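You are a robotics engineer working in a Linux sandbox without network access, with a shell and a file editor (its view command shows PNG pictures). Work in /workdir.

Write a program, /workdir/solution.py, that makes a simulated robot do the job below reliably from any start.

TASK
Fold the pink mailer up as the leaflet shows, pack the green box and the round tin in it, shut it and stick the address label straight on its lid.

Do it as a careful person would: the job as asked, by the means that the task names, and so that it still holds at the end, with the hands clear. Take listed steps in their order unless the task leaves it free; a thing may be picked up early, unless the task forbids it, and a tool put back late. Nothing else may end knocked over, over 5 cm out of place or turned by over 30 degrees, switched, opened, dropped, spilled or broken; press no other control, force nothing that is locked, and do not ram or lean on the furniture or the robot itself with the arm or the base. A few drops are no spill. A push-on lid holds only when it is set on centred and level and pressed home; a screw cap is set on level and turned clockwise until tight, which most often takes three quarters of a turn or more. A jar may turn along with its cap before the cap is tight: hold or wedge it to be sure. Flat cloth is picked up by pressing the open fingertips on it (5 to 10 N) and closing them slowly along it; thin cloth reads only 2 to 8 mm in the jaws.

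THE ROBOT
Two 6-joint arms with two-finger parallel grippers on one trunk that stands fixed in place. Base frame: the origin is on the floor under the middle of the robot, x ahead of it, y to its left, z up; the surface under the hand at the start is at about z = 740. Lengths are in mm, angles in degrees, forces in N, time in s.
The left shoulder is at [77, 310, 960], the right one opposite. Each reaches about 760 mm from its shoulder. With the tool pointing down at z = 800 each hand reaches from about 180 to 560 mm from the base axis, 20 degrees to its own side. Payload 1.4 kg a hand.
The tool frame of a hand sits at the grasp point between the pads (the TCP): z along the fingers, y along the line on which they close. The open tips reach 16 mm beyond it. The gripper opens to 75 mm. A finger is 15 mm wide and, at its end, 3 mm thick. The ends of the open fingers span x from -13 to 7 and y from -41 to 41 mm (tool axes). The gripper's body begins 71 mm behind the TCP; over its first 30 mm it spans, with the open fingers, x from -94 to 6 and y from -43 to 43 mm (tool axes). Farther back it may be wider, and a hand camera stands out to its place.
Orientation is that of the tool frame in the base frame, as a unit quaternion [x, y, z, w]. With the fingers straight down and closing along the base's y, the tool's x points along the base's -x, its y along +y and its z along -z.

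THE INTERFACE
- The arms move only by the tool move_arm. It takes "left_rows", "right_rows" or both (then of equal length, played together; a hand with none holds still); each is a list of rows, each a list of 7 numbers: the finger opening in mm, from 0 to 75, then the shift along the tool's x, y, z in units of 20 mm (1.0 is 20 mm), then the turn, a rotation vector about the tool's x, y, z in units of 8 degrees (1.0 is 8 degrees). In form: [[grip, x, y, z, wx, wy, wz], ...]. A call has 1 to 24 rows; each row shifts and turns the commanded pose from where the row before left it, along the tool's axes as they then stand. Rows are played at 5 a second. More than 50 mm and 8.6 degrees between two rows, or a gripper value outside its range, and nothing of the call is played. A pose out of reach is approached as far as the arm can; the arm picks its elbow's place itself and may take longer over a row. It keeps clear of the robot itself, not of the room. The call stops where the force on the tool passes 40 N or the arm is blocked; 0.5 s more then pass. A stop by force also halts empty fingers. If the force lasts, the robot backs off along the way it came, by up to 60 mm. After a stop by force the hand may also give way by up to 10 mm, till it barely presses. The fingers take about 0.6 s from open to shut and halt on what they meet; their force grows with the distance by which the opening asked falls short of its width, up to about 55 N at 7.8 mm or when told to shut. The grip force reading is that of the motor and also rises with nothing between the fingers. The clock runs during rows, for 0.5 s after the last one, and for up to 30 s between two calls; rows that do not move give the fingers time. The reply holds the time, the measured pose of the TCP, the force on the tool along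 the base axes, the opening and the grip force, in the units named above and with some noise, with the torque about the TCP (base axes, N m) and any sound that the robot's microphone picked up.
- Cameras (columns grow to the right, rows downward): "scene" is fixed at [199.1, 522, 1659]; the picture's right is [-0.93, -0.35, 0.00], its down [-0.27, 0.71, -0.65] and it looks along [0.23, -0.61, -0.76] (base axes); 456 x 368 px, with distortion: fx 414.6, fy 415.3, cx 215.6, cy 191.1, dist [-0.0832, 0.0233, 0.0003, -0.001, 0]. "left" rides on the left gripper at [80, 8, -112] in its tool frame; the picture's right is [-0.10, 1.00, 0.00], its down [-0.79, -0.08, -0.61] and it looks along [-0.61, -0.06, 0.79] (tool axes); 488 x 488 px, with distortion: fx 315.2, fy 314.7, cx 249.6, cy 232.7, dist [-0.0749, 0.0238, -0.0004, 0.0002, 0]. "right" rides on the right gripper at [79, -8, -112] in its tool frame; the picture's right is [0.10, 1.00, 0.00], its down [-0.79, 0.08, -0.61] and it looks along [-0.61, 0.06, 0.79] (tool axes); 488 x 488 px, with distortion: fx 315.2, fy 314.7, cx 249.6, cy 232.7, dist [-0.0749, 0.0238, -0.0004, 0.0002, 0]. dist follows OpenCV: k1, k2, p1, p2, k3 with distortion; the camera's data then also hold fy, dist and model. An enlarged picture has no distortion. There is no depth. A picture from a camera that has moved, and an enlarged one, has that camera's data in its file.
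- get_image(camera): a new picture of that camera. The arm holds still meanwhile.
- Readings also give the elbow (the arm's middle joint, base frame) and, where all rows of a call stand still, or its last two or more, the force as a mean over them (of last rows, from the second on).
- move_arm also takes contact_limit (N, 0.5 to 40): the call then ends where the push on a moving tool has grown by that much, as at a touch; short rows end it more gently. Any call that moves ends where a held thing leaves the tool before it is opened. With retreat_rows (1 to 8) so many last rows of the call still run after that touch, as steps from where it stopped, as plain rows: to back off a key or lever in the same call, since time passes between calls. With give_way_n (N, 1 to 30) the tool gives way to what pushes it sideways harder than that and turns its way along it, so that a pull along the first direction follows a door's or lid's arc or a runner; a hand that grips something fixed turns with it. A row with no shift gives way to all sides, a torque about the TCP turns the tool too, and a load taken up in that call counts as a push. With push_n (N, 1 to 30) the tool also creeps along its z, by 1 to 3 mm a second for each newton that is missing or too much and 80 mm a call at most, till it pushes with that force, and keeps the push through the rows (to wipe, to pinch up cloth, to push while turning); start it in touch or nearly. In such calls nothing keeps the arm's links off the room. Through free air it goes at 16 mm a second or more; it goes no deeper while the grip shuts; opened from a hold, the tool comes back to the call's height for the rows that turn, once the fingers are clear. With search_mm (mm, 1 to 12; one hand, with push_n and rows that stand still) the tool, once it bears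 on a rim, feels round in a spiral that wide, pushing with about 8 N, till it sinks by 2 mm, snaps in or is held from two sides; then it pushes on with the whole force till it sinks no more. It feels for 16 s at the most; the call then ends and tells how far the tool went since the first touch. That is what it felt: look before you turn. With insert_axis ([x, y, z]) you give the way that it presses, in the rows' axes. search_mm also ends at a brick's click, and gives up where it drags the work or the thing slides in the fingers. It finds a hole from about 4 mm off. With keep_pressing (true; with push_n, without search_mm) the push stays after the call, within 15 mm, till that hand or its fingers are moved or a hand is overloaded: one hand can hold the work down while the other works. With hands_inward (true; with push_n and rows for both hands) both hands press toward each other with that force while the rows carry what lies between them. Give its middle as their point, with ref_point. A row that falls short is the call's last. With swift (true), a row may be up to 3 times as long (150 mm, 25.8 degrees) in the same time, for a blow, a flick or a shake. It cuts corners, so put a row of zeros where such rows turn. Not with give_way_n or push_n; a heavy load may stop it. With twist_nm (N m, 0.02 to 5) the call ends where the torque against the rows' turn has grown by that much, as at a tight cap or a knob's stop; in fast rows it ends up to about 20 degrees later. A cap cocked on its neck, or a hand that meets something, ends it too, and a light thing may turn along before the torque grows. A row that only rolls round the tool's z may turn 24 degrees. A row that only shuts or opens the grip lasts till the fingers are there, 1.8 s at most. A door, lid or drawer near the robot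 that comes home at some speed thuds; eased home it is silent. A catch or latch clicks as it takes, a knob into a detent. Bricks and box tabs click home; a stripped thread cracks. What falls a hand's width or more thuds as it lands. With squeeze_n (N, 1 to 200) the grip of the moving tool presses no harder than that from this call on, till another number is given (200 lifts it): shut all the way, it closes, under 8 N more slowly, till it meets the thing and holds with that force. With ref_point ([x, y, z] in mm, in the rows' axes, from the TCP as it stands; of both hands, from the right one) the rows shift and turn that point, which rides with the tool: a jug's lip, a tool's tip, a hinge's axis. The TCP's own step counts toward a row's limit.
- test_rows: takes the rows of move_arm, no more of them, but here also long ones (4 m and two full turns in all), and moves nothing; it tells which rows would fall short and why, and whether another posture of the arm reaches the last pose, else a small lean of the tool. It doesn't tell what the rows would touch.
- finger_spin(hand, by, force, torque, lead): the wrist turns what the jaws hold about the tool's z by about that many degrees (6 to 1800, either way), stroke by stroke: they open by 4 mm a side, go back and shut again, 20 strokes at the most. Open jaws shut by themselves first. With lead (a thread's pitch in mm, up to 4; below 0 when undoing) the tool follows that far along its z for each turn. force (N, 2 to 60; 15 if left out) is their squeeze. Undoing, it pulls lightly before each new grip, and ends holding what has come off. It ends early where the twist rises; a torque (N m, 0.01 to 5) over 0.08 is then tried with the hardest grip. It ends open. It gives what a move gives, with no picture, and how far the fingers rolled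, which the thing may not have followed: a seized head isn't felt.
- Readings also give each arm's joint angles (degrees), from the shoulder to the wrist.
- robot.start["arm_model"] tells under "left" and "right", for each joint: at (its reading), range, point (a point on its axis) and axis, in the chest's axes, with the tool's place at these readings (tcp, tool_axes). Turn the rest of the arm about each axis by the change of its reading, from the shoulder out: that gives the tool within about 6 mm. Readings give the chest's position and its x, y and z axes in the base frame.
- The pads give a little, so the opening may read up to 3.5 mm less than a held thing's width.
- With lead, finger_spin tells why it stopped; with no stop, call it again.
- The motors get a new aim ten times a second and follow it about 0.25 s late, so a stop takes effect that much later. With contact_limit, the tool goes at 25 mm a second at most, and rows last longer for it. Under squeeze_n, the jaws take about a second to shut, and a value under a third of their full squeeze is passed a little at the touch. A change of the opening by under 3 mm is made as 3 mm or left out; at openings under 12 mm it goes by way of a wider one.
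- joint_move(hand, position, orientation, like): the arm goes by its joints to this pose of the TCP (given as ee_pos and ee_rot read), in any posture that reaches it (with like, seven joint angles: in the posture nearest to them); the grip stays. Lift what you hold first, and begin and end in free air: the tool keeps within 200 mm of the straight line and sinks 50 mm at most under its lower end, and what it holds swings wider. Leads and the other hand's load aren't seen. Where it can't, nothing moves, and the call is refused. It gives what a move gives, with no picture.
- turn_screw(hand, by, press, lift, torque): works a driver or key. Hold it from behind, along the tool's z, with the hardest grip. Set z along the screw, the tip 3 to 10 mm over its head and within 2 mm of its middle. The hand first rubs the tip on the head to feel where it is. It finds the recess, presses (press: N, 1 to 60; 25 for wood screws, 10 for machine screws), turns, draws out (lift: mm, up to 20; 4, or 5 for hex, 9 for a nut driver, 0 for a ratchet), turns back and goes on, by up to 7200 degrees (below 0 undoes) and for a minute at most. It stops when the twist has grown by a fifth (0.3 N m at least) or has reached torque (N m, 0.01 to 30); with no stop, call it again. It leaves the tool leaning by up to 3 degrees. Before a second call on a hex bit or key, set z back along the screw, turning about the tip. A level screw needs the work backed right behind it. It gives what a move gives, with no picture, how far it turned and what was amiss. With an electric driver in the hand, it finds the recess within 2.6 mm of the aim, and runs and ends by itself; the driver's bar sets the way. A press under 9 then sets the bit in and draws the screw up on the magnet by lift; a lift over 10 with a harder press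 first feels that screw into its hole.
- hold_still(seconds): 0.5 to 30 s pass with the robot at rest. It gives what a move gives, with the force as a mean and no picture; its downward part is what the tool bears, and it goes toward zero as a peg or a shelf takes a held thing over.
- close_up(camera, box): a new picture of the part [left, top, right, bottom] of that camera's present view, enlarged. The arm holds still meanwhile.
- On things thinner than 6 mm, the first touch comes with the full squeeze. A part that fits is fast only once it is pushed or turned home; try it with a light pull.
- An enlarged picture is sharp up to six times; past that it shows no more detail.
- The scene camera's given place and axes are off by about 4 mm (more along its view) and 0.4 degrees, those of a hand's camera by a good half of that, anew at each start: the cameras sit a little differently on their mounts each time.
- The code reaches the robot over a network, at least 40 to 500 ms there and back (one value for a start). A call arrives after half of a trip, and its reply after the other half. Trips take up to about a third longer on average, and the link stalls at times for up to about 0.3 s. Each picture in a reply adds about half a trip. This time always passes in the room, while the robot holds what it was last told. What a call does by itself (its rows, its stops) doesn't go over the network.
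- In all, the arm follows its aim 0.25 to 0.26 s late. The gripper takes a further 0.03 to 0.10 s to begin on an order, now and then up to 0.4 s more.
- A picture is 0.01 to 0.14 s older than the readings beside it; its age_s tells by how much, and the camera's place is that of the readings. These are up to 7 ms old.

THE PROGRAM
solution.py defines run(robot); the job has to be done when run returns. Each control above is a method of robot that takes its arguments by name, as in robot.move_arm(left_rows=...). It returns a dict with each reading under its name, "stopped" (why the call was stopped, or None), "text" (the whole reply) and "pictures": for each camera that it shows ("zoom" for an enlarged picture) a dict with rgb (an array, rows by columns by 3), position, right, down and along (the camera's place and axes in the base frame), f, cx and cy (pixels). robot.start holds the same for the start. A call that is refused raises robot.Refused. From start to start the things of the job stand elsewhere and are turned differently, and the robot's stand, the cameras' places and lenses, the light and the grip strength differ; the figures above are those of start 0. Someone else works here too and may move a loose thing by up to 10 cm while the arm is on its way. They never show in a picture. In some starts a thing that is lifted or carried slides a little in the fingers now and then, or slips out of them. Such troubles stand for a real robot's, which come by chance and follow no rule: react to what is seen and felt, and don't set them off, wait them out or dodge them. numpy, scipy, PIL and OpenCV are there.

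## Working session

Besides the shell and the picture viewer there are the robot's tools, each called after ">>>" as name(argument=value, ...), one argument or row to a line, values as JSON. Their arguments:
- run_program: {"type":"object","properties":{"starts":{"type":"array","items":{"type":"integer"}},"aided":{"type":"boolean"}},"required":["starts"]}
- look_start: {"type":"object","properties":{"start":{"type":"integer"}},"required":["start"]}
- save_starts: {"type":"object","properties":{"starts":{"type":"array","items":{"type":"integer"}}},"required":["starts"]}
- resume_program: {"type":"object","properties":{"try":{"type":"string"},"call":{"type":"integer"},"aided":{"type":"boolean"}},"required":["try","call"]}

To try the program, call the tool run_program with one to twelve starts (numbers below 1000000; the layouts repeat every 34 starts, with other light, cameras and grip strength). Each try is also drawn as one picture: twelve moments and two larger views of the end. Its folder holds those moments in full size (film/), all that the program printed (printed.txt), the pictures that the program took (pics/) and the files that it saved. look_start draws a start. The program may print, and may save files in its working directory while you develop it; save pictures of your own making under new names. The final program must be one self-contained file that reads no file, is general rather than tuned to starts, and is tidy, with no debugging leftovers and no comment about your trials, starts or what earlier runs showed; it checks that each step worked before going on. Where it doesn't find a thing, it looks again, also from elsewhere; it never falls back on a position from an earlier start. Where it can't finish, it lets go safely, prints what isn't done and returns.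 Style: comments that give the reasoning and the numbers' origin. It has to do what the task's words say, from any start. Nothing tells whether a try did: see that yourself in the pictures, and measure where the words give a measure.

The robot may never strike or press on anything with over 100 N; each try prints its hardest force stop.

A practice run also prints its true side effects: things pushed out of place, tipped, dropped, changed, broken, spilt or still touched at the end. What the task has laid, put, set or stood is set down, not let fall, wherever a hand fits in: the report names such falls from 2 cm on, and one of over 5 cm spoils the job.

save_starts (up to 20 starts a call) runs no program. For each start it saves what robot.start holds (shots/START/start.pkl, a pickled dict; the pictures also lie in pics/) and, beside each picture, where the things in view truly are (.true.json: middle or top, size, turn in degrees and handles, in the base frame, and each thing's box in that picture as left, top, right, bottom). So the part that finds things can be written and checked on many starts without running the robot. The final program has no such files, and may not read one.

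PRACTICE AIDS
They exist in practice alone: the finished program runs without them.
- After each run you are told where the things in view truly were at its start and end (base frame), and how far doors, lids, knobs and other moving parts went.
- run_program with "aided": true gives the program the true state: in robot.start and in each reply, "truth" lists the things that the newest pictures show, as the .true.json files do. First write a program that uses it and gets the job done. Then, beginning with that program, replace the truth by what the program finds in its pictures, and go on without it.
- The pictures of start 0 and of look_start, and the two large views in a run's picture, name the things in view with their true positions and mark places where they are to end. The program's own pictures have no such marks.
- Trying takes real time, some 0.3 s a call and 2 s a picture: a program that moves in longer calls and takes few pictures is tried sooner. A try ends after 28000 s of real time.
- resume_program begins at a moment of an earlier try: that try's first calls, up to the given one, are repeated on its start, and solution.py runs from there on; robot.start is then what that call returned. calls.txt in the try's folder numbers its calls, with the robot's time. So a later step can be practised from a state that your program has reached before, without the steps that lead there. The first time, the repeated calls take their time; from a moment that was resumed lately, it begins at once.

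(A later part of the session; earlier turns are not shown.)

```bash
cd /workdir; cat tmp/lib.py; ls dev; cat dev/h_fold.py
```

```text
def w_(a): return vec(cosd(a), 0, sind(a))
def lid(j,B,L,g,v=62,push=(0,0,0),off=0,plane=None,shift=(0,0,0),out=0,M=0):
    R=held(90,45,(L if plane is None else plane)-90); n=vec(sind(L),0,-cosd(L))
    c=vec(54,v,1.4)+58*w_(B); tip=c+62*w_(L)+n*off
    return j.at(tip+shift-out*R[:,2],R,g,push,cross(vec(54,20,0)-tip,push)+vec(0,-M,0))
def wait(h,t):
    if not DRY: h.reply=h.robot.hold_still(seconds=t)
def fr(j,th,s,lean,g,N,v=-35,gap=0,p=35):
    R=held(-90,p,lean); up=vec(sind(lean),0,cosd(lean)); y=vec(cosd(lean),0,-sind(lean))
    H=vec(-54,v,1.4); w=vec(-cosd(th),0,sind(th)); n=vec(sind(th),0,cosd(th))
    tip=H+57.5*w-1.4*n-s*up if th<90+lean else H+(57.5-s)*w-1.4*n
    d=unit(y+np.clip((n@up)/(n@y),-.8,.8)*up); push=N*d/(d@n)
    return j.at(tip+y*(g/2-gap),R,g,push,cross(-y*g/2,push))
def ear(j,side,wall,e,F,gap=0,r=38,pitch=48,hz=10):
    s=1 if side=='left' else -1; k=1 if wall=='back' else -1; th=j.mailer.folds[wall]
    w=vec(k*cosd(th),0,sind(th)); n=vec(-k*sind(th),0,cosd(th)); v=vec(0,s,0)
    d=v*cosd(e)+n*sind(e); m=-v*sind(e)+n*cosd(e)
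    c=vec(54*k,85*s,1.4)+hz*w+r*d
    lean=np.interp(e,[0,70],[5 if k<0 else -5,0])*k*-s
    off=1.4+gap+np.interp(e,[0,45,90],[2.5,5,5])
    return j.at(c-m*off,held(90*s,pitch,lean),0,F*m*[1,1,0])
def carry(j,to,yaw=0,side='right',v=-30):
    h=j.hands; R=held(-90 if side=='right' else 90,15)
    h.move(**{side:[j.at((-58,v,85),R,30),j.at((-57,v,22))]}); h.move(**{side:[j.at((-54,v,22),grip=20)]+[j.at((-54,v,22),grip=0)]*2})
    return lambda: (setattr(j,'mailer',Mailer(vec(*to,740),rz(yaw),j.mailer.folds)), h.move(**{side:[j.at((-54,v,23),R,0)]*3},speed=80), h.move(**{side:[j.at((-54,v,22),R,30),j.at((-57,v,85))]}))
def unhold(j,side):
    h=j.hands; p,R=h.pose(side); h.move(**{side:[At(p+[0,0,3]),At(p-25*R[:,2]+[0,0,10]),At(p-110*R[:,2]+[0,0,20])]})
def hold(j,side,u=0,v=55,pitch=35,grip=60):
    h=j.hands; s=1 if side=='left' else -1; R=held(90*s,pitch); a,b=j.hold_base(side,u,v*s,pitch=pitch,grip=grip)
    h.move(**{side:[j.at(vec(u,v*s,20)-100*R[:,2],R,grip),j.at((u,v*s,14))]}); h.move(**{side:b},speed=40)
def earg(j,e,g,th=85,r=30,hz=22,F=0,out=0,side='right'):
    s=1 if side=='left' else -1
    Q=ry(th-90); d=vec(sind(e),s*cosd(e),0); m=vec(cosd(e),-s*sind(e),0)
    return j.at(vec(-54,85*s,1.4)+Q@(r*d+[0,0,hz+out]),Q@held(-s*(90+e),18),g,F*Q@m)
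def jaw(j,side,v,z,lean,g,u=0,pitch=5,F=(0,0),az=180):
    """outer fingertip at (v,z); lean outward"""
    s=1 if side=='left' else -1; y=vec(0,-s*cosd(lean),sind(lean))
    return j.at(vec(u,s*v,z)+y*g/2,rx(-s*lean)@held(180+s*(180-az),pitch),g,(0,-s*F[0],F[1]))
def onwall(j,side,th=88,g=0,v=58,hz=20,pitch=38,press=0,out=0):
    s=1 if side=='left' else -1; R=ry(th-90)@held(90*s,pitch)
    return j.at(vec(-54,v*s,1.4)+ry(th-90)@[0,0,hz]-out*R[:,2],R,g,(0,0,-press))
def grab(j,side,th=88,**k):
    h=j.hands; h.move(**{side:[onwall(j,side,84,30,out=75,**k),onwall(j,side,84,30,**k)]})
    h.move(**{side:[onwall(j,side,84,20,**k),onwall(j,side,84,0,**k),onwall(j,side,th,0,press=5,**k)]},options=dict(squeeze_n=200))
def oninner(j,side,o,ti,g,r=30,u=-15,pitch=4,F=(0,0),out=0,off=0,t=0):
    s=1 if side=='left' else -1; d=lambda a: vec(0,s*cosd(a),sind(a)); al=o+ti
    p=vec(u,s*88.3,1.4)+58*d(o)+6.8*d(o+t)+(r+out)*d(al)+off*d(al+90)
    return j.at(p,rx(-s*(90-al))@held(180,pitch),g,(0,-s*F[0],F[1]))
def one(j,side,wall,pitch,hz,top=140,hold=6):
    h=j.hands; s=1 if side=='left' else -1; n=f'{side} {wall} ear'; E=lambda e,F,gap=0: ear(j,side,wall,e,F,gap=gap,pitch=pitch,hz=hz)
    e0=j.mailer.folds[n]; w=E(e0,0,gap=11); out=j.mailer.R@vec(0,35*s,25)
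    h.move(**{side:[At(w.tip+out+[0,0,50],w.R,0),At(w.tip+out),w]}); j.note()
    for es in ((e0+5,15,30,45),(60,75,90,105,120,top)):
        h.move(**{side:[E(e,np.interp(e,[0,40,135],[0.5,1.5,2])) for e in es]},speed=60); j.note(**{n:es[-1]})
    wait(h,hold)
    h.move(**{side:[E(e,0) for e in (120,100,80,65)]+[j.at((0,140*s,45)),j.at((-20,150*s,100))]},speed=80); expect(j,**{n:85}); j.look()
def shift(j,d):
    j.mailer=Mailer(j.mailer.origin+d,j.mailer.R,j.mailer.folds); FRAME[0]=j.mailer.origin
def Mh(j,z,g,f=0,u=20,p=36): return j.at((u,85,z),held(180,p),g,(0,0,-f))
def place(j,side,xy,yaw,lift=2,**G):
    h=j.hands; m=j.mailer; j.mailer=Mailer(vec(*xy,740+lift),rz(yaw),m.folds)
    h.move(**{side:[onwall(j,side,88,0,**G)]*3},speed=80)
    j.mailer=Mailer(vec(*xy,740),rz(yaw),m.folds); FRAME[:]=j.mailer.origin,j.mailer.R
    h.move(**{side:[onwall(j,side,88,0,press=5,**G)]})
def under(j,side,o,s=24,lean=None,g=56,F=1.5,u=-22,pitch=None,az=180):
    pitch=np.interp(o,[20,70],[15,24]) if pitch is None else pitch
    lean=np.interp(o,[20,90],[48,30]) if lean is None else lean
    v,z=88.3+121*cosd(o)+1.4*sind(o),1.4+121*sind(o)-1.4*cosd(o); a=max(o,90-lean)
    return jaw(j,side,v-s*cosd(a),z-s*sind(a),lean,g,u=u,pitch=pitch,F=(F*sind(o),F*cosd(o)),az=az)
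def tgrip(j,side,o,t,g,F=0,rho=2.5,out=0,u=-24,pitch=17):
    return oninner(j,side,o,t,g,r=rho-6.8,u=u,pitch=pitch,F=(-F*sind(o),-F*cosd(o)),out=out,t=t)
def upper(j,side,v,z,lean,g,F=(0,0),u=-16,pitch=21):
    return jaw(j,side,v+g*cosd(lean),z-g*sind(lean),lean,g,u=u,pitch=pitch,F=F)
def corner(j,side,o,s,lean,g,F=0,gap=0,u=-22,pitch=16):
    v,z=88.3+58*cosd(o)+(1.4+gap)*sind(o),1.4+58*sind(o)-(1.4+gap)*cosd(o); a=max(o,90-lean)
    return jaw(j,side,v-s*cosd(a),z-s*sind(a),lean,g,u=u,pitch=pitch,F=(F*sind(o),F*cosd(o)))
def side_roll(j,s,holder):
    h=j.hands; k=1 if s=='left' else -1; mv=lambda way,**kw: h.move(**{s:way},**kw); n=lambda o,t=0,i=0: {s+'_outer':o,s+'_top':t,s+'_inner':i}
    G=lambda *a,**kw: tgrip(j,s,*a,**kw); C=lambda *a,**kw: corner(j,s,*a,**kw)
    S=lambda v,z,lean,g,F=(0,0),u=-16,pitch=21: jaw(j,s,v,z,lean,g,u=u,pitch=pitch,F=F)
    w=under(j,s,11,F=0); out=j.mailer.R@vec(0,38*k,4)
    h.move(**{s:[At(w.tip+out+[0,0,70],w.R,56),At(w.tip+out)],('right' if k>0 else 'left'):[holder(1)]}); mv([w],speed=60); j.note()
    h.move(**{('right' if k>0 else 'left'):[holder(0)]},speed=50); j.note(**n(11))
    mv([under(j,s,o,g=44,pitch=16,lean=46) for o in (20,32,44)]+[C(45,-2,45,40,1.5)],speed=80); j.note(**n(45))
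    mv([G(45,0,0)]*4,options=dict(squeeze_n=30)); j.note()
    mv([G(38,30,0,3),G(28,70,0,4),G(50,40,0,-1),G(70,20,0,-2,pitch=19),G(90,0,0,-3,pitch=19)],speed=70); j.note(**n(90))
    mv([G(70,15,0),G(50,28,0),G(50,28,30),G(50,28,30,out=75)],options=dict(squeeze_n=200)); expect(j,**n(46,30)); j.look()
    P=dict(u=-22,pitch=16)
    mv([S(205,80,35,50,**P),S(195,34,45,50,**P),S(150,28,46,50,**P),C(44,15,46,50,1),C(60,12,46,50,2),C(75,11,44,50,2.5,pitch=19),C(90,10,38,48,3,u=-16,pitch=21)],speed=80); j.note(**n(90,60))
    mv([S(90,45,20,44,(2,-2)),S(90,36,8,44,(1,-2)),S(90,26,0,37,(0,-1.5)),S(90,14,0,32)],speed=50); j.note(**n(90,90,60))
    R=held(180,20); A=lambda z,g,f=0: j.at((-14,85*k,z),R,g,(0,0,-f))
    mv([S(90,14,0,20),S(90,15,0,10),A(16,0),A(16,0)],options=dict(squeeze_n=50)); j.note(**n(90,70,110))
    mv([A(16,22),A(28,22)]); mv([A(28,0)]*5,options=dict(squeeze_n=6))
    mv([A(22,0,12)]*2,speed=30); j.note(**n(90,85,95))
    mv([A(22,26),j.at((-20,85*k,90))],options=dict(squeeze_n=200)); j.look()
W_=dict(v=45,pitch=42,hz=36)
def letgo(j,side,**k):
    s=1 if side=='left' else -1
    return [onwall(j,side,88,30,**k),onwall(j,side,88,30,out=80,**k),j.at((-30,190*s,150))]
def lifted(j,side,dz,**k):
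    m=j.mailer; j.mailer=Mailer(m.origin+[0,0,dz],m.R,m.folds); up=onwall(j,side,88,0,**k); j.mailer=m; return up
def flap_up(j,s,o_):
    h=j.hands; k=1 if s=='left' else -1; mv=lambda way,**kw: h.move(**{s:way},**kw); n=lambda o,t=0,i=0: {s+'_outer':o,s+'_top':t,s+'_inner':i}
    G=lambda *a,**kw: tgrip(j,s,*a,**kw); C=lambda *a,**kw: corner(j,s,*a,**kw)
    w=under(j,s,11,F=0); out=j.mailer.R@vec(0,38*k,4)
    h.move(**{s:[At(w.tip+out+[0,0,70],w.R,56),At(w.tip+out)],o_:[lifted(j,o_,33,**W_)]}); mv([w],speed=60); j.note()
    h.move(**{o_:[onwall(j,o_,88,0,**W_),onwall(j,o_,88,0,press=5,**W_)]},speed=50); j.note(**n(11))
    mv([under(j,s,o,g=44,pitch=16,lean=46) for o in (20,32,44)]+[C(45,-2,45,40,1.5)],speed=80); j.note(**n(45))
    mv([G(45,0,0)]*4,options=dict(squeeze_n=30)); j.note()
    mv([G(38,30,0,3),G(28,70,0,4),G(50,40,0,-1),G(70,20,0,-2,pitch=19),G(90,0,0,-3,pitch=19)],speed=70); j.note(**n(90))
    mv([G(70,15,0),G(50,28,0),G(50,28,30),G(50,28,30,out=75)],options=dict(squeeze_n=200)); expect(j,**n(46,30)); j.look()
def roll(j,s):
    h=j.hands; k=1 if s=='left' else -1; mv=lambda way,**kw: h.move(**{s:way},**kw); n=lambda o,t=0,i=0: {s+'_outer':o,s+'_top':t,s+'_inner':i}
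    C=lambda *a,**kw: corner(j,s,*a,**kw)
    S=lambda v,z,lean,g,F=(0,0),u=-16,pitch=21: jaw(j,s,v,z,lean,g,u=u,pitch=pitch,F=F)
    P=dict(u=-22,pitch=16); U=lambda *a: upper(j,s,*a,**P)
    mv([U(178,120,35,10),U(180,92,42,20),U(160,66,46,40),S(153,28,46,50,**P),C(44,15,46,50,1),C(60,12,46,50,2),C(75,11,44,50,2.5,pitch=19),C(90,10,38,48,3,u=-16,pitch=21)],speed=80); j.note(**n(90,60))
    mv([S(90,45,20,44,(2,-2)),S(90,36,8,44,(1,-2)),S(90,26,0,37,(0,-1.5)),S(90,14,0,32)],speed=50); j.note(**n(90,90,60))
    R=held(180,20); A=lambda z,g,f=0: j.at((-14,85*k,z),R,g,(0,0,-f))
    mv([S(90,14,0,20),S(90,15,0,10),A(16,0),A(16,0)],options=dict(squeeze_n=50)); j.note(**n(90,70,110))
    mv([A(16,22),A(26,22)]); mv([A(26,0)]*5,options=dict(squeeze_n=6))
    mv([A(21,0,12)]*2,speed=30); j.note(**n(90,85,95))
    mv([A(21,26),j.at((-20,85*k,90))],options=dict(squeeze_n=200)); j.look()
def take_lid(j):
    h=j.hands; B=j.mailer.folds['back']
    h.move(left=[lid(j,B,B,60,plane=88,shift=(8,0,0),out=80),lid(j,B,B,60,plane=88,shift=(8,0,0))])
    h.move(left=[lid(j,B+6,B+6,30,plane=84),lid(j,B+14,B+14,0),lid(j,B+14,B+14,0)],options=dict(squeeze_n=200)); j.note()
    h.move(left=[lid(j,92,92,0,push=(0,0,-7))],speed=50); expect(j,back=90); j.look()
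def ontuck(j,side,tau,g,lam=0,v=40,b=14,pitch=35,push=0,fwd=0,out=0,M=0):
    s=1 if side=='left' else -1; d=lambda a: vec(-sind(a),0,cosd(a))
    ridge=vec(54,v*s,59.4)+104*d(lam); R=ry(-(lam+tau))@held(90*s,pitch); tip=ridge+b*d(lam+tau)
    F=-push*d(lam)+fwd*d(lam+90)
    return j.at(tip-out*R[:,2],R,g,F,cross(ridge-tip,F)+vec(0,-M,0))
def wing(j,side,e,F,gap=0,r=38,pitch=60,hz=55):
    s=1 if side=='left' else -1
    n=vec(-1,0,0); v=vec(0,s,0); d=v*cosd(e)+n*sind(e); m=-v*sind(e)+n*cosd(e)
    c=vec(54,77*s,59.4+hz)+r*d
    off=1.4+gap+np.interp(e,[0,45,90],[2.5,5,5])
    return j.at(c-m*off,held(90*s,pitch,0),0,F*m)
def fold_wing(j,side,top,hold=3):
    h=j.hands; s=1 if side=='left' else -1; n=f'{side} wing'; E=lambda e,F,gap=0: wing(j,side,e,F,gap=gap)
    w=E(0,0,gap=12); out=j.mailer.R@vec(0,30*s,15)
    h.move(**{side:[At(w.tip+out+[0,0,30],w.R,0),At(w.tip+out),w]}); j.note()
    for es in ((5,15,30,45),(60,75,90,105,top)):
        h.move(**{side:[E(e,np.interp(e,[0,20,135],[0.5,2.5,3])) for e in es]},speed=60); j.note(**{n:es[-1]})
    wait(h,hold)
    h.move(**{side:[E(e,0) for e in (100,80,65)]+[j.at((0,150*s,120)),j.at((-20,190*s,150))]},speed=80); expect(j,**{n:70}); j.look()
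def pack(j,box=(502,187,43),tin=(325,218)):
    h=j.hands; R=rz(box[2]-90)@held(90); p=vec(*box[:2],744)
    h.move(left=[At(p+[0,0,110],R,70),At(p+[0,0,30]),At(p)]); h.move(left=[At(p,R,0)]*5,options=dict(squeeze_n=15))
    h.move(left=[At(p+[0,0,100]),j.at((-10,60,110),held(90,0,6)),j.at((-6,0,100))]); h.move(left=[j.at((0,0,30)),j.at((2,0,8))],speed=80); j.note()
    h.move(left=[j.at((2,0,8),grip=52)]*3+[j.at((0,0,32)),j.at((-2,0,32),grip=0),j.at((-28,0,32),held(90)),j.at((-28,0,10))],options=dict(squeeze_n=200)); j.note()
    h.move(left=[j.at((5,0,10),held(90,0,8),push=(2,0,0))],speed=60); j.note()
    R=held(180,20); p=vec(*tin,744)
    h.move(left=[j.at((-10,0,12)),j.at((-10,0,100)),At(p+[0,0,100],R,70),At(p+[0,0,30]),At(p)]); h.move(left=[At(p,R,0)]*5,options=dict(squeeze_n=15))
    h.move(left=[At(p+[0,0,100]),j.at((-18,0,100),R)]); h.move(left=[j.at((-18,0,30)),j.at((-18,0,6))],speed=80); j.note()
    h.move(left=[j.at((-18,0,6),grip=60)]*3+[j.at((-18,0,100)),j.at((-30,150,160))],options=dict(squeeze_n=200)); j.look()
def d_(a): return vec(-sind(a),0,cosd(a))
def presser(j,side,lam,tau,lean,g,N,Ml=0,b=37,v=20,pitch=15,gap=0):
    s=1 if side=='left' else -1; th=lam+tau; y=d_(90+lean)
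    c=vec(54,v*s,59.4)+104*d_(lam)+b*d_(th)+(1.4+gap)*d_(th-90)
    T_=(Ml-N*(b+104*cosd(tau)))/(104*sind(tau)) if N else 0; F=N*d_(th+90)+T_*d_(th)
    return j.at(c+y*g/2,ry(-lean)@held(90*s,pitch),g,F,cross(-y*g/2,F))
def ridge(j,side,lam,tau,lean,V=0,b=38,v=20,pitch=10,dg=0,up=0):
    s=1 if side=='left' else -1; th=lam+tau; y=d_(90+lean); n=d_(lam-90)
    f=b*d_(th)+1.4*d_(th-90); g=(f@n-1.4)/(y@n)
    return j.at(vec(54,v*s,59.4+up)+104*d_(lam)+f-y*g/2,ry(-lean)@held(90*s,pitch),min(75,g+dg),(0,0,-V))
def sidegrip(j,side,tau,g,lam=0,v=46,b=26,push=0,fwd=0,out=0,M=0,pitch=90,yaw=0):
    s=1 if side=='left' else -1
    ridge=vec(54,v*s,59.4)+104*d_(lam); R=rz(s*yaw)@ry(-(lam+tau))@held(90*s,pitch); tip=ridge+b*d_(lam+tau)
    F=-push*d_(lam)+fwd*d_(lam+90)
    return j.at(tip-out*R[:,2],R,g,F,cross(ridge-tip,F)+vec(0,-M,0))
def edgegrip(j,side,lam,th,lean,g=None,depth=6,v=26,pitch=35,push=0,fwd=0,M=0,out=0):
    s=1 if side=='left' else -1; y=d_(90+lean); w=52.5*cosd(th-90-lean)
    ridge=vec(54,v*s,59.4)+104*d_(lam); tip=ridge+y*w/2-d_(lean)*(depth-out)
    F=-push*d_(lam)+fwd*d_(lam+90)
    return j.at(tip,ry(-lean)@held(90*s,pitch),w+16 if g is None else g,F,cross(ridge-tip,F)+vec(0,-M,0))
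def vee(j,side,lam,tau,lean,g,V=0,b=38,v=26,pitch=30,up=0):
    s=1 if side=='left' else -1; th=lam+tau; y=d_(90+lean)
    return j.at(vec(54,v*s,59.4+up)+104*d_(lam)+b*d_(th)+1.4*d_(th-90)-y*g/2,ry(-lean)@held(90*s,pitch),g,(0,0,-V))
def vee2(j,side,lam,tau,lean,g=None,Mt=0,Ml=0,share=0,b=36,v=26,pitch=15,up=0):
    """share: 0 = finger A alone carries the tuck's moment, 1 = the squeeze does"""
    s=1 if side=='left' else -1; th=lam+tau; y=d_(90+lean); n=d_(lam-90)
    f=b*d_(th)+1.4*d_(th-90)
    if g is None: g=(f@n-1.4)/(y@n)
    N=Mt/b; T_=(Ml-N*(b+104*cosd(tau)))/(104*sind(tau)); F=(N*d_(th+90)+T_*d_(th))*(1-share)
    c=vec(54,v*s,59.4+up)+104*d_(lam)+f; mid=c-y*g/2
    V=vec(0,0,-Ml/max(54-mid[0],40))*share
    return j.at(mid,ry(-lean)@held(90*s,pitch),g,F+V,cross(y*g/2,F))
def onlid(j,side,lam,r,lean,g,N,v=26,pitch=15,gap=0):
    """rear finger presses the lid at r from its hinge"""
    s=1 if side=='left' else -1; y=d_(90+lean); F=N*d_(lam+90)
    c=vec(54,v*s,59.4)+r*d_(lam)+(1.4+gap)*d_(lam-90)
    return j.at(c+y*g/2,ry(-lean)@held(90*s,pitch),g,F,cross(-y*g/2,F))
def zoom(j,p,half,tag=''):
    if not DRY: shot(j.hands,vec(*p),half,tag=tag)
def LB(c,yaw,s,z,lean,g,F=(0,0,0),pitch=0):
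    M=rz(yaw); return At(vec(*c)+M@vec(s-40,0,z),M@ry(-lean)@held(-90,pitch),g,M@vec(*F))
a_core.py
b_move.py
base0.py
c_shape.py
cal14.pkl
cal5.pkl
d_model.py
exp.py
h_fold.py
kin0.py
vis0.py
z_dev.py


def held(az, pitch=0.0, lean=0.0):
    """A hand's orientation in the mailer's axes: its camera's side faces the bearing az, its top
    is tipped by pitch towards that side, and the whole leans by lean towards az + 90."""
    return rz(az) @ rx(-lean) @ ry(pitch) @ DOWN @ rz(180)


class Job:
    chunk = 99

    def __init__(self, hands, mailer):
        self.hands, self.mailer = hands, mailer

    def at(self, point, R=None, grip=None, push=(0, 0, 0), twist=(0, 0, 0)):
        """A way point given in the mailer's axes."""
        M = self.mailer.R
        return At(self.mailer.at(*point), None if R is None else M @ R, grip, M @ push, M @ twist)

    def pinch(self, side, panel, edge, bearing, az, pitch, lean=48, press=16, squeeze=5, shove=3, dwell=0):
        """Starts a crease with one hand. One fingertip presses the board inside the crease, the other
        squeezes the panel's edge (at `edge`, from the bearing `bearing`), and the hand leans over the
        first fingertip, so that friction lifts the edge. Tells whether the edge stayed in the jaws."""
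        hands = self.hands
        hinge, out = PANELS[panel][1:3]
        axis, across = cross(out, UP), vec(cosd(bearing), sind(bearing), 0)
        start = self.mailer.folds[panel]
        if "top" in panel:
            start += self.mailer.folds[panel.replace("top", "inner")]
            hinge = hinge + 3.4 * out

        def rim(angle):
            return hinge + turn(axis * angle) @ (vec(*edge, CARD / 2) - hinge)

        inner = vec(*rim(start)[:2], CARD) - 74.5 * across
        x = cross(UP, across)
        x *= np.sign(x @ [cosd(az), sind(az), 0])
        level = held(np.degrees(np.arctan2(x[1], x[0])), pitch)
        upright = turn(axis * -2) @ level
        above = rim(start)[2] - 0.3  # how far up the outer finger the edge lies
        middle = inner + 37.5 * across - [0, 0, 4]
        land = middle + 5 * across
        hands.move(**{side: [self.at(land + [0, 0, above + 30], turn(axis * -3) @ level, 75), self.at(land + [0, 0, 12])]},
                   options=dict(squeeze_n=200))
        slide = self.at(middle, push=-7 * across - 5 * UP)
        hold = -press * UP - shove * across
        down = self.at(middle, upright, 75, hold, cross(-25 * across, -press * UP))
        hands.move(**{side: [self.at(land - [0, 0, 2]), self.at(land, push=-5 * UP), slide, slide]}, speed=40)
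        hands.move(**{side: [down]})
        hands.move(**{side: [At(down.tip, down.R, 45, down.push, down.twist)] * 2}, options=dict(squeeze_n=squeeze))
        way = []
        for angle in np.arange(start + 2, 135, 4.0):
            span = rim(angle) - inner
            flat = np.hypot(span @ out, span[2])
            tilt = np.degrees(np.arctan2(span[2], span @ out) - np.arcsin((above - 1.2) / flat))
            if tilt > lean:
                break
            Q = turn(axis * tilt)
            width = span @ (Q @ across)
            middle = inner + Q @ across * width / 2
            lift = 2 * turn(axis * angle) @ UP
            way.append(self.at(middle - [0, 0, 2], Q @ upright, 30, hold, cross(inner - middle, hold) + cross(span, lift)))
        hands.move(**{side: way + [way[-1]] * int(5 * dwell)}, speed=40)
        self.note()
        caught = hands.width(side) > width - 14
        # Lean back the same way and let the card spring back between the fingers.
        width = hands.goal[side].grip = hands.width(side)
        back = [At(w.tip, w.R, width + (75 - width) * f, w.push, w.twist) for w, f in zip(way[::-2], np.linspace(0, 1, len(way[::-2])))]
        hands.move(**{side: back + [down, self.at(land + [0, 0, 6]), self.at((*land[:2], 60))]}, options=dict(squeeze_n=200))
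        return caught

    def on_lid(self, back, lid, grip, out=0.0, push=(0, 0, 0)):
        """The left hand astride the lid, 72 mm above its crease, when the back wall and the lid
        stand at these angles to the table; drawn back along its fingers by `out`."""
        R = held(90, 45, lid - 90)
        point = vec(54 + 58 * cosd(back) + 72 * cosd(lid), 45, 1.4 + 58 * sind(back) + 72 * sind(lid))
        return self.at(point - out * R[:, 2], R, grip, push)

    def on_front(self, angle, grip, press=0.0, v=-40, pitch=25):
        """The right hand's fingertips 14 mm above the front crease, the wall at this angle."""
        return self.at((-54 - 14 * cosd(angle), v, 1.4 + 14 * sind(angle)), held(-90, pitch, angle - 90), grip, (0, 0, -press))

    def note(self):
        pass

    def hold_base(self, side, u, v, pitch=15, press=22, grip=75):
        R = held(90 if side == "left" else -90, pitch)
        return [self.at((u, v, 60), R, grip), self.at((u, v, 12))], [self.at((u, v, -3)), self.at((u, v, -2), push=(0, 0, -press))]
```

```bash
cd /workdir; for n in 033 034 039 041 051; do echo "=== $n"; awk '/^def rear/{f=1} /^def run\(robot\)/{f=1} f' runs/${n}_start5/solution.py | head -60; done
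```

```text
=== 033
def rear(j,B,L,s,plane,g,v,p,f=0,gap=0,d=86):
    R=held(90,p,plane-90); up=w_(plane); n=vec(sind(plane),0,-cosd(plane))
    e=vec(54,v,1.4)+58*w_(B)+d*w_(L)
    return j.at(e+n*(gap-g/2)-up*s,R,g,(-f,0,0))
def run(robot):
    j=job(robot); h=j.hands
    a,b=j.hold_base('right',-20,-65,pitch=30)
    h.move(right=a[:1],left=[j.at((70,140,120),held(90,5),75)])
    h.move(right=a[1:]); h.move(right=b,speed=40)
    j.pinch('left','back',(41,79),(109.7,97),90,3,lean=44); expect(j,back=10); j.look(); keep(j,'s0')
    B0=j.mailer.folds['back']; s0=144*sind(B0)
    w=rear(j,B0,B0,s0,88,75,121,32,gap=7)
    h.move(left=[At(w.tip+[0,0,60],w.R,75),At(w.tip+[0,0,12])]); h.move(left=[At(w.tip-[0,0,3]),At(w.tip-[0,0,1])],speed=40); j.note()
    h.move(left=[rear(j,B0,B0,s0-2,88,75,121,32,f=1.5)],speed=40); j.note(); keep(j,'s1')
    def P_(B):
        fl=22*min(B-B0,33)/33+0.16*max(B-B0-33,0)
        return rear(j,B,B+fl,np.interp(B,[B0,B0+5,30,55],[s0-2,s0+3,s0+5,32]),88,np.interp(B,[35,65],[75,45]),np.interp(B,[20,50],[121,100]),np.interp(B,[20,50],[32,45]),f=1.5)
    for lo,hi in ((B0+2,26),(28,47),(50,71)):
        h.move(left=[P_(B) for B in np.arange(lo,hi,4.)],speed=60); j.note()
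    keep(j,'s2')
=== 034
def run(robot):
    j=back(robot,'033_start5/s2'); h=j.hands
    h.move(left=[lid(j,88,97,45,100,(-1,0,0),-21,90),lid(j,88,97,45,62,(-1,0,0),-21,90)],speed=60); j.note()
    h.move(left=[lid(j,90,93,20,62,off=-8)]+[lid(j,90,92,0)]*4,speed=60); j.note()
    h.move(left=[lid(j,90,90,0,push=(-1,0,-9),M=130)],speed=60); j.note()
    h.move(right=[At(h.pose('right')[0]+[0,0,3]),j.at((-20,-70,50)),j.at((-20,-230,140))]); j.note(); keep(j,'s0')
    h.move(left=[lid(j,B,B,0,push=(0,0,-9),M=130+(B-90)*2) for B in (100,110,120)],speed=60); j.note()
    h.move(left=[lid(j,B,B,0,push=(0,0,-10),M=130+(B-90)*3) for B in (130,138)],speed=60); j.note()
    h.move(left=[lid(j,B,B,0,push=(0,0,-(B-70)/7),M=(B-80)*3) for B in (125,110,95)],speed=60); j.note()
    h.move(left=[lid(j,88,88,0,shift=(25,0,0))],speed=60); j.note(); keep(j,'s1')
    h.move(left=[lid(j,88,88,50,shift=(25,0,0))]*3+[lid(j,88,88,50,shift=(25,0,0),out=100)]); j.look(); keep(j,'s2')
=== 039
def run(robot):
    j=back(robot,'034_start5/s0'); h=j.hands
    sh=(35,20,0)
    h.move(left=[lid(j,90,90,0,shift=(0,0,2)),lid(j,90,90,0,shift=(35,20,2)),lid(j,90,90,0,push=(0,0,-9),M=130,shift=sh)],speed=80); j.note()
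    h.move(left=[lid(j,B,B,0,push=(0,0,-9),M=130+(B-90)*4,shift=sh) for B in (100,110,120,130,140)],speed=80); j.note()
    wait(h,14); j.note()
    h.move(left=[lid(j,B,B,0,push=(0,0,-(B-70)/7),M=(B-80)*3,shift=sh) for B in (125,110,95)]+[lid(j,85,85,0,shift=(25,20,0))],speed=80)
    h.move(left=[lid(j,85,85,50,shift=(25,20,0))]*3+[lid(j,85,85,50,shift=(25,20,0),out=100)]); expect(j,back=79); 
    if DRY: j.mailer.origin+=[20,20,0]
    j.look(); keep(j,'s0')
    a,b=j.hold_base('left',22,58,pitch=42,grip=38)
    h.move(left=[j.at((22,200,170),held(90,42),38),j.at((22,110,110))]+a,right=[j.at((-79,-65,90),held(-90,10),75)]); h.move(left=b,speed=40); j.note()
    j.pinch('right','front',(-41.5,-60),(-111.5,-60),-90,12,lean=34); expect(j,front=13); j.look(); keep(j,'s1')
    F0=j.mailer.folds['front']; s0=57.5*sind(F0)
    w=fr(j,F0,s0,-12,50,0,gap=7)
    h.move(right=[At(w.tip+[0,0,45],w.R,50),At(w.tip+[0,0,10])]); h.move(right=[At(w.tip-[0,0,1]),At(w.tip+[0,0,1])],speed=40)
    def P_(t): return fr(j,t,np.interp(t,[F0,40,90],[s0+1,16,15]),np.interp(t,[30,80,135],[-12,0,10]),np.interp(t,[40,90],[50,30]),np.interp(t,[F0,50,90,135],[1.5,4.5,5.5,7]))
    for lo,hi in ((F0,36),(40,56),(60,76),(80,101),(105,141)):
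        ts=np.arange(lo,hi,5.); h.move(right=[P_(t) for t in ts],speed=60); log('cmd',ts[-1]); j.note(front=ts[-1])
    wait(h,14); j.note()
    h.move(right=[P_(t) for t in (125,110)]+[fr(j,t,15,0,30,0) for t in (95,80,70)],speed=60)
    h.move(right=[At(h.goal['right'].tip+[0,0,50])]); expect(j,front=79); j.look(); keep(j,'s2')
=== 041
def run(robot):
    j=back(robot,'039_start5/s1'); h=j.hands
    for k in range(2):
        ok=j.pinch('right','front',(-111.5,-68),180,-90,14,lean=32,dwell=2); expect(j,front=13); j.look(); log('caught',ok)
        if ok: break
    keep(j,'s0')
    if not ok: return
    F0=j.mailer.folds['front']; s0=57.5*sind(F0)
    w=fr(j,F0,s0,-12,50,0,gap=7)
    h.move(right=[At(w.tip+[0,0,45],w.R,50),At(w.tip+[0,0,10])]); h.move(right=[At(w.tip-[0,0,1]),At(w.tip+[0,0,1])],speed=40)
    def P_(t): return fr(j,t,np.interp(t,[F0,40,90],[s0+1,16,15]),np.interp(t,[30,80,135],[-12,0,10]),np.interp(t,[40,90],[50,30]),np.interp(t,[F0,50,90,135],[1.5,4,5,6]))
    for lo,hi in ((F0,36),(40,56),(60,76),(80,101),(105,141)):
        ts=np.arange(lo,hi,5.); h.move(right=[P_(t) for t in ts],speed=60); log('cmd',ts[-1]); j.note(front=ts[-1])
    wait(h,12); j.note()
    h.move(right=[P_(t) for t in (125,110)]+[fr(j,t,15,0,30,0) for t in (95,80,70)],speed=60)
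    h.move(right=[At(h.goal['right'].tip+[0,0,50])]); expect(j,front=79); j.look(); keep(j,'s1')
=== 051
def run(robot):
    j=back(robot,'041_start5/s1'); h=j.hands
    def P_(t): return fr(j,t,15,np.interp(t,[30,80,135],[-12,0,10]),40,np.interp(t,[70,90,135],[0,4,6]))
    w=P_(70); h.move(right=[At(w.tip+[0,0,40],w.R,40),w])
    h.move(right=[P_(t) for t in (80,95,110,125,136)],speed=70); j.note(front=136)
    w=P_(136); M=j.mailer.R
    def push(f):
        p=M@vec(.42,0,-.9)*f; return At(w.tip,w.R,40,p,cross(-20*M[:,0],p))
    for f in (12,20,28):
        h.move(right=[push(f)]*2); j.note()
    wait(h,10); j.note()
    h.move(right=[P_(t) for t in (136,125,110)]+[fr(j,t,15,0,30,0) for t in (95,80,70)],speed=60)
    h.move(right=[At(h.goal['right'].tip+[0,0,50])]); expect(j,front=79); j.look(); keep(j,'s1')
```

```bash
cd /workdir; for n in 064 065 066 067 068 069 070 071 072 073 074; do echo "=== $n"; awk '/^def run\(robot\)/{f=1} f' runs/${n}_start5/solution.py | head -40; done
```

```text
=== 064
def run(robot):
    j=back(robot,'053_start5/s1'); h=j.hands
    h.move(left=letgo(j,'left')); j.look()
    grab(j,'right',**W_); place(j,'right',(352,-45),0,**W_); j.look()
    one(j,'left','back',46,10,top=145,hold=6)
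    one(j,'left','front',32,14,top=140,hold=6); 
    h.move(right=letgo(j,'right',**W_)); j.look(); keep(j,'s0')
    grab(j,'left',**W_); place(j,'left',(352,-15),-3,**W_); j.look()
    flap_up(j,'right','left'); keep(j,'s1')
    h.move(left=letgo(j,'left',**W_)+[j.at((40,170,190))]); j.look(); take_lid(j); keep(j,'s2')
    roll(j,'right'); keep(j,'s3')
    h.move(left=[lid(j,88,88,40),lid(j,88,88,40,out=90),j.at((-20,200,170))],options=dict(squeeze_n=200)); j.look()
    grab(j,'right',**W_); place(j,'right',(358,-50),0,**W_); j.look(); keep(j,'s4')
    flap_up(j,'left','right'); keep(j,'s5'); roll(j,'left'); keep(j,'s6')
=== 065
def run(robot):
    j=back(robot,'064_start5/s2'); h=j.hands
    roll(j,'right'); keep(j,'s3')
    if not DRY and j.mailer.folds['right inner']<80: return
    h.move(left=[lid(j,88,88,40),lid(j,88,88,40,out=90),j.at((-20,200,170))],options=dict(squeeze_n=200)); j.look()
    grab(j,'right',**W_); place(j,'right',(358,-50),0,**W_); j.look(); keep(j,'s4')
    flap_up(j,'left','right'); keep(j,'s5'); roll(j,'left'); keep(j,'s6')
=== 066
def run(robot):
    j=back(robot,'065_start5/s6'); h=j.hands; ITEMS.append(1)
    h.move(right=letgo(j,'right',**W_)+[j.at((-40,-240,190),held(-110,10))]); j.look()
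    pack(j); keep(j,'s0'); ITEMS.clear()
    grab(j,'right',**W_); place(j,'right',(360,-40),0,**W_); j.look()
    fold_wing(j,'left',115); keep(j,'s1')
    h.move(right=letgo(j,'right',**W_)); j.look()
    K=dict(b=34,v=25,pitch=25)
    h.move(left=[j.at((20,120,270),held(90,25),40),ontuck(j,'left',0,40,out=45,**K),ontuck(j,'left',0,40,**K)]); 
    h.move(left=[ontuck(j,'left',0,0,**K)]*3+[ontuck(j,'left',0,0,push=6,**K)],options=dict(squeeze_n=200)); j.look()
    fold_wing(j,'right',138); keep(j,'s2')
=== 067
def run(robot):
    j=back(robot,'066_start5/s2'); h=j.hands
    K=dict(b=35,v=22,pitch=20); s='right'
    h.move(left=[ontuck(j,'left',0,40,**K),ontuck(j,'left',0,40,out=45,**K),j.at((30,180,230))]); j.look()
    h.move(right=[j.at((20,-130,250),held(-90,20),40),ontuck(j,s,0,40,out=45,**K),ontuck(j,s,0,40,**K)]); 
    h.move(right=[ontuck(j,s,0,0,**K)]*3+[ontuck(j,s,0,0,push=6,**K)],options=dict(squeeze_n=200)); j.look()
    fold_wing(j,'left',115); keep(j,'s0')
    h.move(right=[ontuck(j,s,t,0,push=5,M=190*min(1,t/15),**K) for t in (10,20,35,50,66)],speed=60); j.note(tuck=66)
    P=dict(v=22,pitch=20)
    h.move(right=[presser(j,s,0,68,64,16,4,100,**P),presser(j,s,0,80,55,24,4.5,100,**P)],speed=50); j.note(tuck=80)
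    h.move(right=[presser(j,s,0,t,50,24,5,np.interp(t,[80,125],[100,0]),**P) for t in (90,100,112,124)],speed=50); j.note(tuck=124)
    wait(h,4)
    h.move(right=[presser(j,s,0,t,45,24,0,**P) for t in (110,90,70)]+[j.at((10,-22,230),held(-90,10),60)],speed=80); expect(j,tuck=70); j.look(); keep(j,'s1')
    h.move(right=[ridge(j,s,0,70,0,dg=16,up=25),ridge(j,s,0,72,0,dg=12),ridge(j,s,0,90,0,3,dg=4),ridge(j,s,5,105,0,5)],speed=50); j.note(tuck=105,lid=5)
    for ls in ((15,25,35),(45,55),(62,68),(72,)):
        h.move(right=[ridge(j,s,l,112 if l<65 else 176-l,max(0,l-40),4 if l<65 else 3,b=np.interp(l,[55,80],[38,18])) for l in ls],speed=50); j.note(lid=ls[-1],tuck=min(112,176-ls[-1]))
    keep(j,'s2')
=== 068
def run(robot):
    j=back(robot,'066_start5/s2'); h=j.hands
    K=dict(b=35,v=26,pitch=15); s='right'
    h.move(left=[ontuck(j,'left',0,40,b=34,v=25,pitch=25),ontuck(j,'left',0,40,out=45,b=34,v=25,pitch=25),j.at((30,180,230))]); j.look()
    h.move(right=[j.at((20,-130,250),held(-90,20),40),ontuck(j,s,0,40,out=45,**K),ontuck(j,s,0,40,**K)]); 
    h.move(right=[ontuck(j,s,0,0,**K)]*3+[ontuck(j,s,0,0,push=6,**K)],options=dict(squeeze_n=200)); j.look()
    fold_wing(j,'left',146); keep(j,'s0')
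    def G(t):
        f=min(1,t/16); return ontuck(j,s,t,0,lam=6*f,push=6+5*t/72,fwd=-2*f,M=400*f,**K)
    h.move(right=[G(t) for t in (8,16,30,45)],speed=60); j.note(tuck=45)
    h.move(right=[G(t) for t in (60,72)],speed=60); j.note(tuck=72)
    P=dict(v=26,pitch=15,b=36)
    h.move(right=[presser(j,s,6,76,78,8,11,190,**P),presser(j,s,6,86,76,14,11,190,**P)],speed=50); j.note(tuck=86)
    h.move(right=[presser(j,s,6,t,70,22,11,190,**P) for t in (96,106,116)],speed=50); j.note(tuck=116)
    wait(h,4)
    h.move(right=[presser(j,s,6*f,66+50*f,70,22,11*f,190*f,**P) for f in (.66,.33,0)]+[presser(j,s,0,62,70,30,0,**P|dict(b=80)),j.at((-30,-22,230),held(-90,10),60)],speed=80); expect(j,tuck=65); j.look(); keep(j,'s1')
    if j.mailer.folds['tuck']<52: return
    h.move(right=[ridge(j,s,0,65,0,dg=16,up=25),ridge(j,s,0,66,0,dg=12),ridge(j,s,4,85,0,4,dg=5),ridge(j,s,10,100,0,8,dg=2)],speed=50); j.note(tuck=100,lid=10)
    for ls in ((18,26,35),(45,55),(62,68),(72,)):
        h.move(right=[ridge(j,s,l,112 if l<65 else 176-l,max(0,l-40),np.interp(l,[15,60],[9,5]),b=np.interp(l,[55,80],[38,18])) for l in ls],speed=50); j.note(lid=ls[-1],tuck=min(112,176-ls[-1]))
    keep(j,'s2')
=== 069
def run(robot):
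    j=back(robot,'066_start5/s2'); h=j.hands
    K=dict(b=35,v=26,pitch=15); s='right'
    fold_wing(j,'right',152,hold=4)
    h.move(left=[ontuck(j,'left',0,40,b=34,v=25,pitch=25),ontuck(j,'left',0,40,out=45,b=34,v=25,pitch=25),j.at((30,180,230))])
    h.move(right=[j.at((20,-130,250),held(-90,20),40),ontuck(j,s,0,40,out=45,**K),ontuck(j,s,0,40,**K)]); 
    h.move(right=[ontuck(j,s,0,0,**K)]*3+[ontuck(j,s,0,0,push=6,**K)],options=dict(squeeze_n=200))
    fold_wing(j,'left',152,hold=4)
    def G(t,g=0,k=1,**kw):
        f=min(1,t/16)*k; return ontuck(j,s,t,g,lam=6*f,push=6*k,fwd=-1*f,M=250*f,**K,**kw)
    h.move(right=[G(t) for t in (8,16,30,45,60,74)],speed=60); j.note(tuck=74); wait(h,4)
    h.move(right=[G(60,k=.5),G(45,k=0),G(45,30,0),G(45,30,0,out=40)],speed=80); expect(j,tuck=44,lid=2); j.look(); keep(j,'s0')
    lam=j.mailer.folds['lid']; th=lam+j.mailer.folds['tuck']; L0=-16
    E=lambda *a,**k: edgegrip(j,s,*a,**k)
    h.move(right=[j.at((10,-26,235),held(-90,30),70),E(lam,th,L0,out=45),E(lam,th,L0)],speed=80)
    h.move(right=[E(lam,th,L0,0)]*5,options=dict(squeeze_n=14)); j.note()
    def F(t): f=min(1,(t-th)/30); return E(lam+(7-lam)*f,t,L0+t-th,0,push=6*min(1,3*f),fwd=-f,M=220*f)
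    h.move(right=[F(t) for t in (th+10,th+20,th+35)],speed=60); j.note(tuck=75)
    h.move(right=[F(t) for t in (100,110,121)],speed=60); j.note(tuck=114); wait(h,3)
    h.move(right=[E(5,95,L0+95-th,0,push=4,M=100),E(3,68,L0+68-th,0),E(3,68,L0+68-th),E(3,68,L0+68-th,out=40)],speed=80,options=dict(squeeze_n=200)); expect(j,tuck=65); j.look(); keep(j,'s1')
    if j.mailer.folds['tuck']<55: return
    lam=j.mailer.folds['lid']; tau=j.mailer.folds['tuck']; V=lambda *a,**k: vee(j,s,*a,**k)
    h.move(right=[V(lam,tau,-12,60,up=25),V(lam,tau,-12,60,up=3),V(lam+4,tau+6,-12,60,2.5),V(20,76,-12,60,3.5),V(33,82,-12,60,3.5)],speed=50); j.note(tuck=82,lid=33)
    h.move(right=[V(42,100,-3,55,3),V(50,114,10,48,3)],speed=40); j.note(tuck=114,lid=50)
    h.move(right=[V(62,114,22,48,2.5),V(70,110,25,48,2.5,b=34)],speed=40); j.note(tuck=110,lid=70); keep(j,'s2')
=== 070
def run(robot):
    j=back(robot,'069_start5/s0'); h=j.hands; s='right'
    lam=j.mailer.folds['lid']; tau=j.mailer.folds['tuck']; V=lambda *a,**k: vee2(j,s,*a,**k)
    h.move(right=[V(lam,tau,5,60,up=30),V(lam,tau,2,60,up=4)],speed=80); j.note()
    h.move(right=[V(6,50,0,60,60,110),V(12,62,0,60,150,200)],speed=40); j.note(tuck=62,lid=12)
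    h.move(right=[V(18,76,0,60,230,230)],speed=40); j.note(tuck=76,lid=18)
    h.move(right=[V(25,95,-2,52,250,250)],speed=40); j.note(tuck=95,lid=25); keep(j,'s0')
    h.move(right=[V(32,105,0,None,250,250,.5),V(38,112,3,None,250,250,1)],speed=40); j.note(tuck=112,lid=38)
    h.move(right=[V(50,112,14,None,250,250,1)],speed=40); j.note(tuck=112,lid=50)
    h.move(right=[V(62,112,26,None,250,250,1)],speed=40); j.note(tuck=112,lid=62)
    h.move(right=[V(70,110,30,None,250,250,1)],speed=40); j.note(tuck=110,lid=70); keep(j,'s1')
=== 071
def run(robot):
    j=back(robot,'070_start5/s0'); h=j.hands; s='right'; j.look()
    V=lambda *a,**k: vee2(j,s,*a,b=32,**k); G=34
    h.move(right=[V(28,112,-2,42,220,250,.5),V(34,118,2,G,220,230,1),V(34,118,2,G,220,230,1)],speed=40); j.note(tuck=118,lid=34)
    h.move(right=[V(48,118,16,G,250,200,1)],speed=40); j.note(lid=48)
    h.move(right=[V(60,118,28,G,250,200,1)],speed=40); j.note(lid=60)
    h.move(right=[V(71,116,36,G,250,200,1)],speed=40); j.note(lid=71); keep(j,'s0')
    L=lambda *a,**k: onlid(j,s,*a,**k)
    h.move(right=[L(72,72,25,48,3.5),L(74,72,5,60,4),L(80,72,-4,60,4)],speed=40); j.note(lid=80,tuck=96)
    h.move(right=[L(90,72,-6,60,7)],speed=40); j.note(lid=90,tuck=90); wait(h,3); keep(j,'s1')
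    h.move(right=[L(90,72,-6,60,0),L(90,72,-6,60,0,gap=25),L(90,72,0,60,0,gap=70)],speed=60); j.note(); wait(h,5); j.note(); keep(j,'s2')
=== 072
def run(robot):
    j=back(robot,'071_start5/s2'); h=j.hands; ITEMS.append(1); OBST.pop('label')
    c=(443,-295,815.3); A=lambda *a,**k: LB(c,-13,*a,**k); L=60
    h.move(right=[j.at((-40,-120,170),held(-100,10),30),A(-40,70,40,30),A(-35,2,L,30)])
    if not DRY:
        r=robot.close_up(camera='scene',box=[290,130,400,220]); h.robot.n+=1; cv2.imwrite('leaf.png',r['pictures']['zoom']['rgb'][...,::-1]); log(r.get('truth'))
        shot(h,cam='right')
    h.move(right=[A(12,2,L,30)],speed=60); zoom(j,c,80); shot(h,cam='right'); keep(j,'s0')
    h.move(right=[A(12,3,L,15),A(12,3,L,0),A(12,3,L,0)],options=dict(squeeze_n=200)); zoom(j,c,80); shot(h,cam='right')
    h.move(right=[A(8,25,L,0)],speed=50); zoom(j,c,80); shot(h,cam='right')
    h.move(right=[A(-10,70,L,0)],speed=50); zoom(j,vec(*c)+[-20,0,40],80); shot(h,cam='right'); keep(j,'s1')
    j.look()
    B=lambda *a,**k: LB(j.mailer.at(0,0,61),np.degrees(np.arctan2(j.mailer.R[1,0],j.mailer.R[0,0])),*a,**k)
    h.move(right=[B(12,85,L,0),B(12,60,L,0)]); zoom(j,j.mailer.at(0,0,90),90); shot(h,cam='right'); keep(j,'s2')
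    if DRY: h.move(right=[B(12,3,L,0)])
=== 073
def run(robot):
    j=back(robot,'072_start5/s2'); h=j.hands; ITEMS.append(1); OBST.pop('label'); L=60
    c=j.mailer.at(1,0,58.5); B=lambda *a,**k: LB(c,np.degrees(np.arctan2(j.mailer.R[1,0],j.mailer.R[0,0])),*a,**k)
    def Z(): zoom(j,c+[-10,0,10],70)
    h.move(right=[B(25,50,L,0),B(24,38,L,0)],speed=50); Z()
    h.move(right=[B(17,22,L,0)],speed=40); Z()
    h.move(right=[B(13,8,L,0),B(12,3,L,0)],speed=40); Z(); shot(h,cam='right'); keep(j,'s0')
    h.move(right=[B(15,8,L,12),B(15,8,L,12),B(15,8,L,12)],speed=40); Z(); shot(h,cam='right')
    h.move(right=[B(4,9,L,12)],speed=30); Z()
    h.move(right=[B(-12,11,L,12)],speed=30); Z(); shot(h,cam='right')
    h.move(right=[B(-20,30,L,12)],speed=50); Z(); keep(j,'s1')
=== 074
def run(robot):
    j=back(robot,'073_start5/s0'); h=j.hands; ITEMS.append(1); OBST.pop('label'); L=60
    c=j.mailer.at(1,0,58.5); B=lambda *a,**k: LB(c,np.degrees(np.arctan2(j.mailer.R[1,0],j.mailer.R[0,0])),*a,**k)
    def Z(): zoom(j,c+[-10,0,10],70)
    P=lambda u,v,z,g,f=0,p=6: j.at((u,v,58.5+z),held(90,p),g,(0,0,-f))
    h.move(left=[P(18,60,90,26),P(18,0,25,26)]); h.move(left=[P(18,0,0,26),P(18,0,0,26,8)],speed=40); Z()
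    h.move(right=[B(15,8,L,12),B(15,8,L,12),B(15,8,L,12)],speed=40); Z(); keep(j,'s0')
    h.move(right=[B(4,9,L,12)],speed=30); Z()
    h.move(right=[B(-8,10,L,12)],speed=30); Z(); shot(h,cam='right')
    h.move(right=[B(-20,14,L,12)],speed=30); Z()
    h.move(right=[B(-20,50,50,12)],speed=50); Z(); keep(j,'s1')
```

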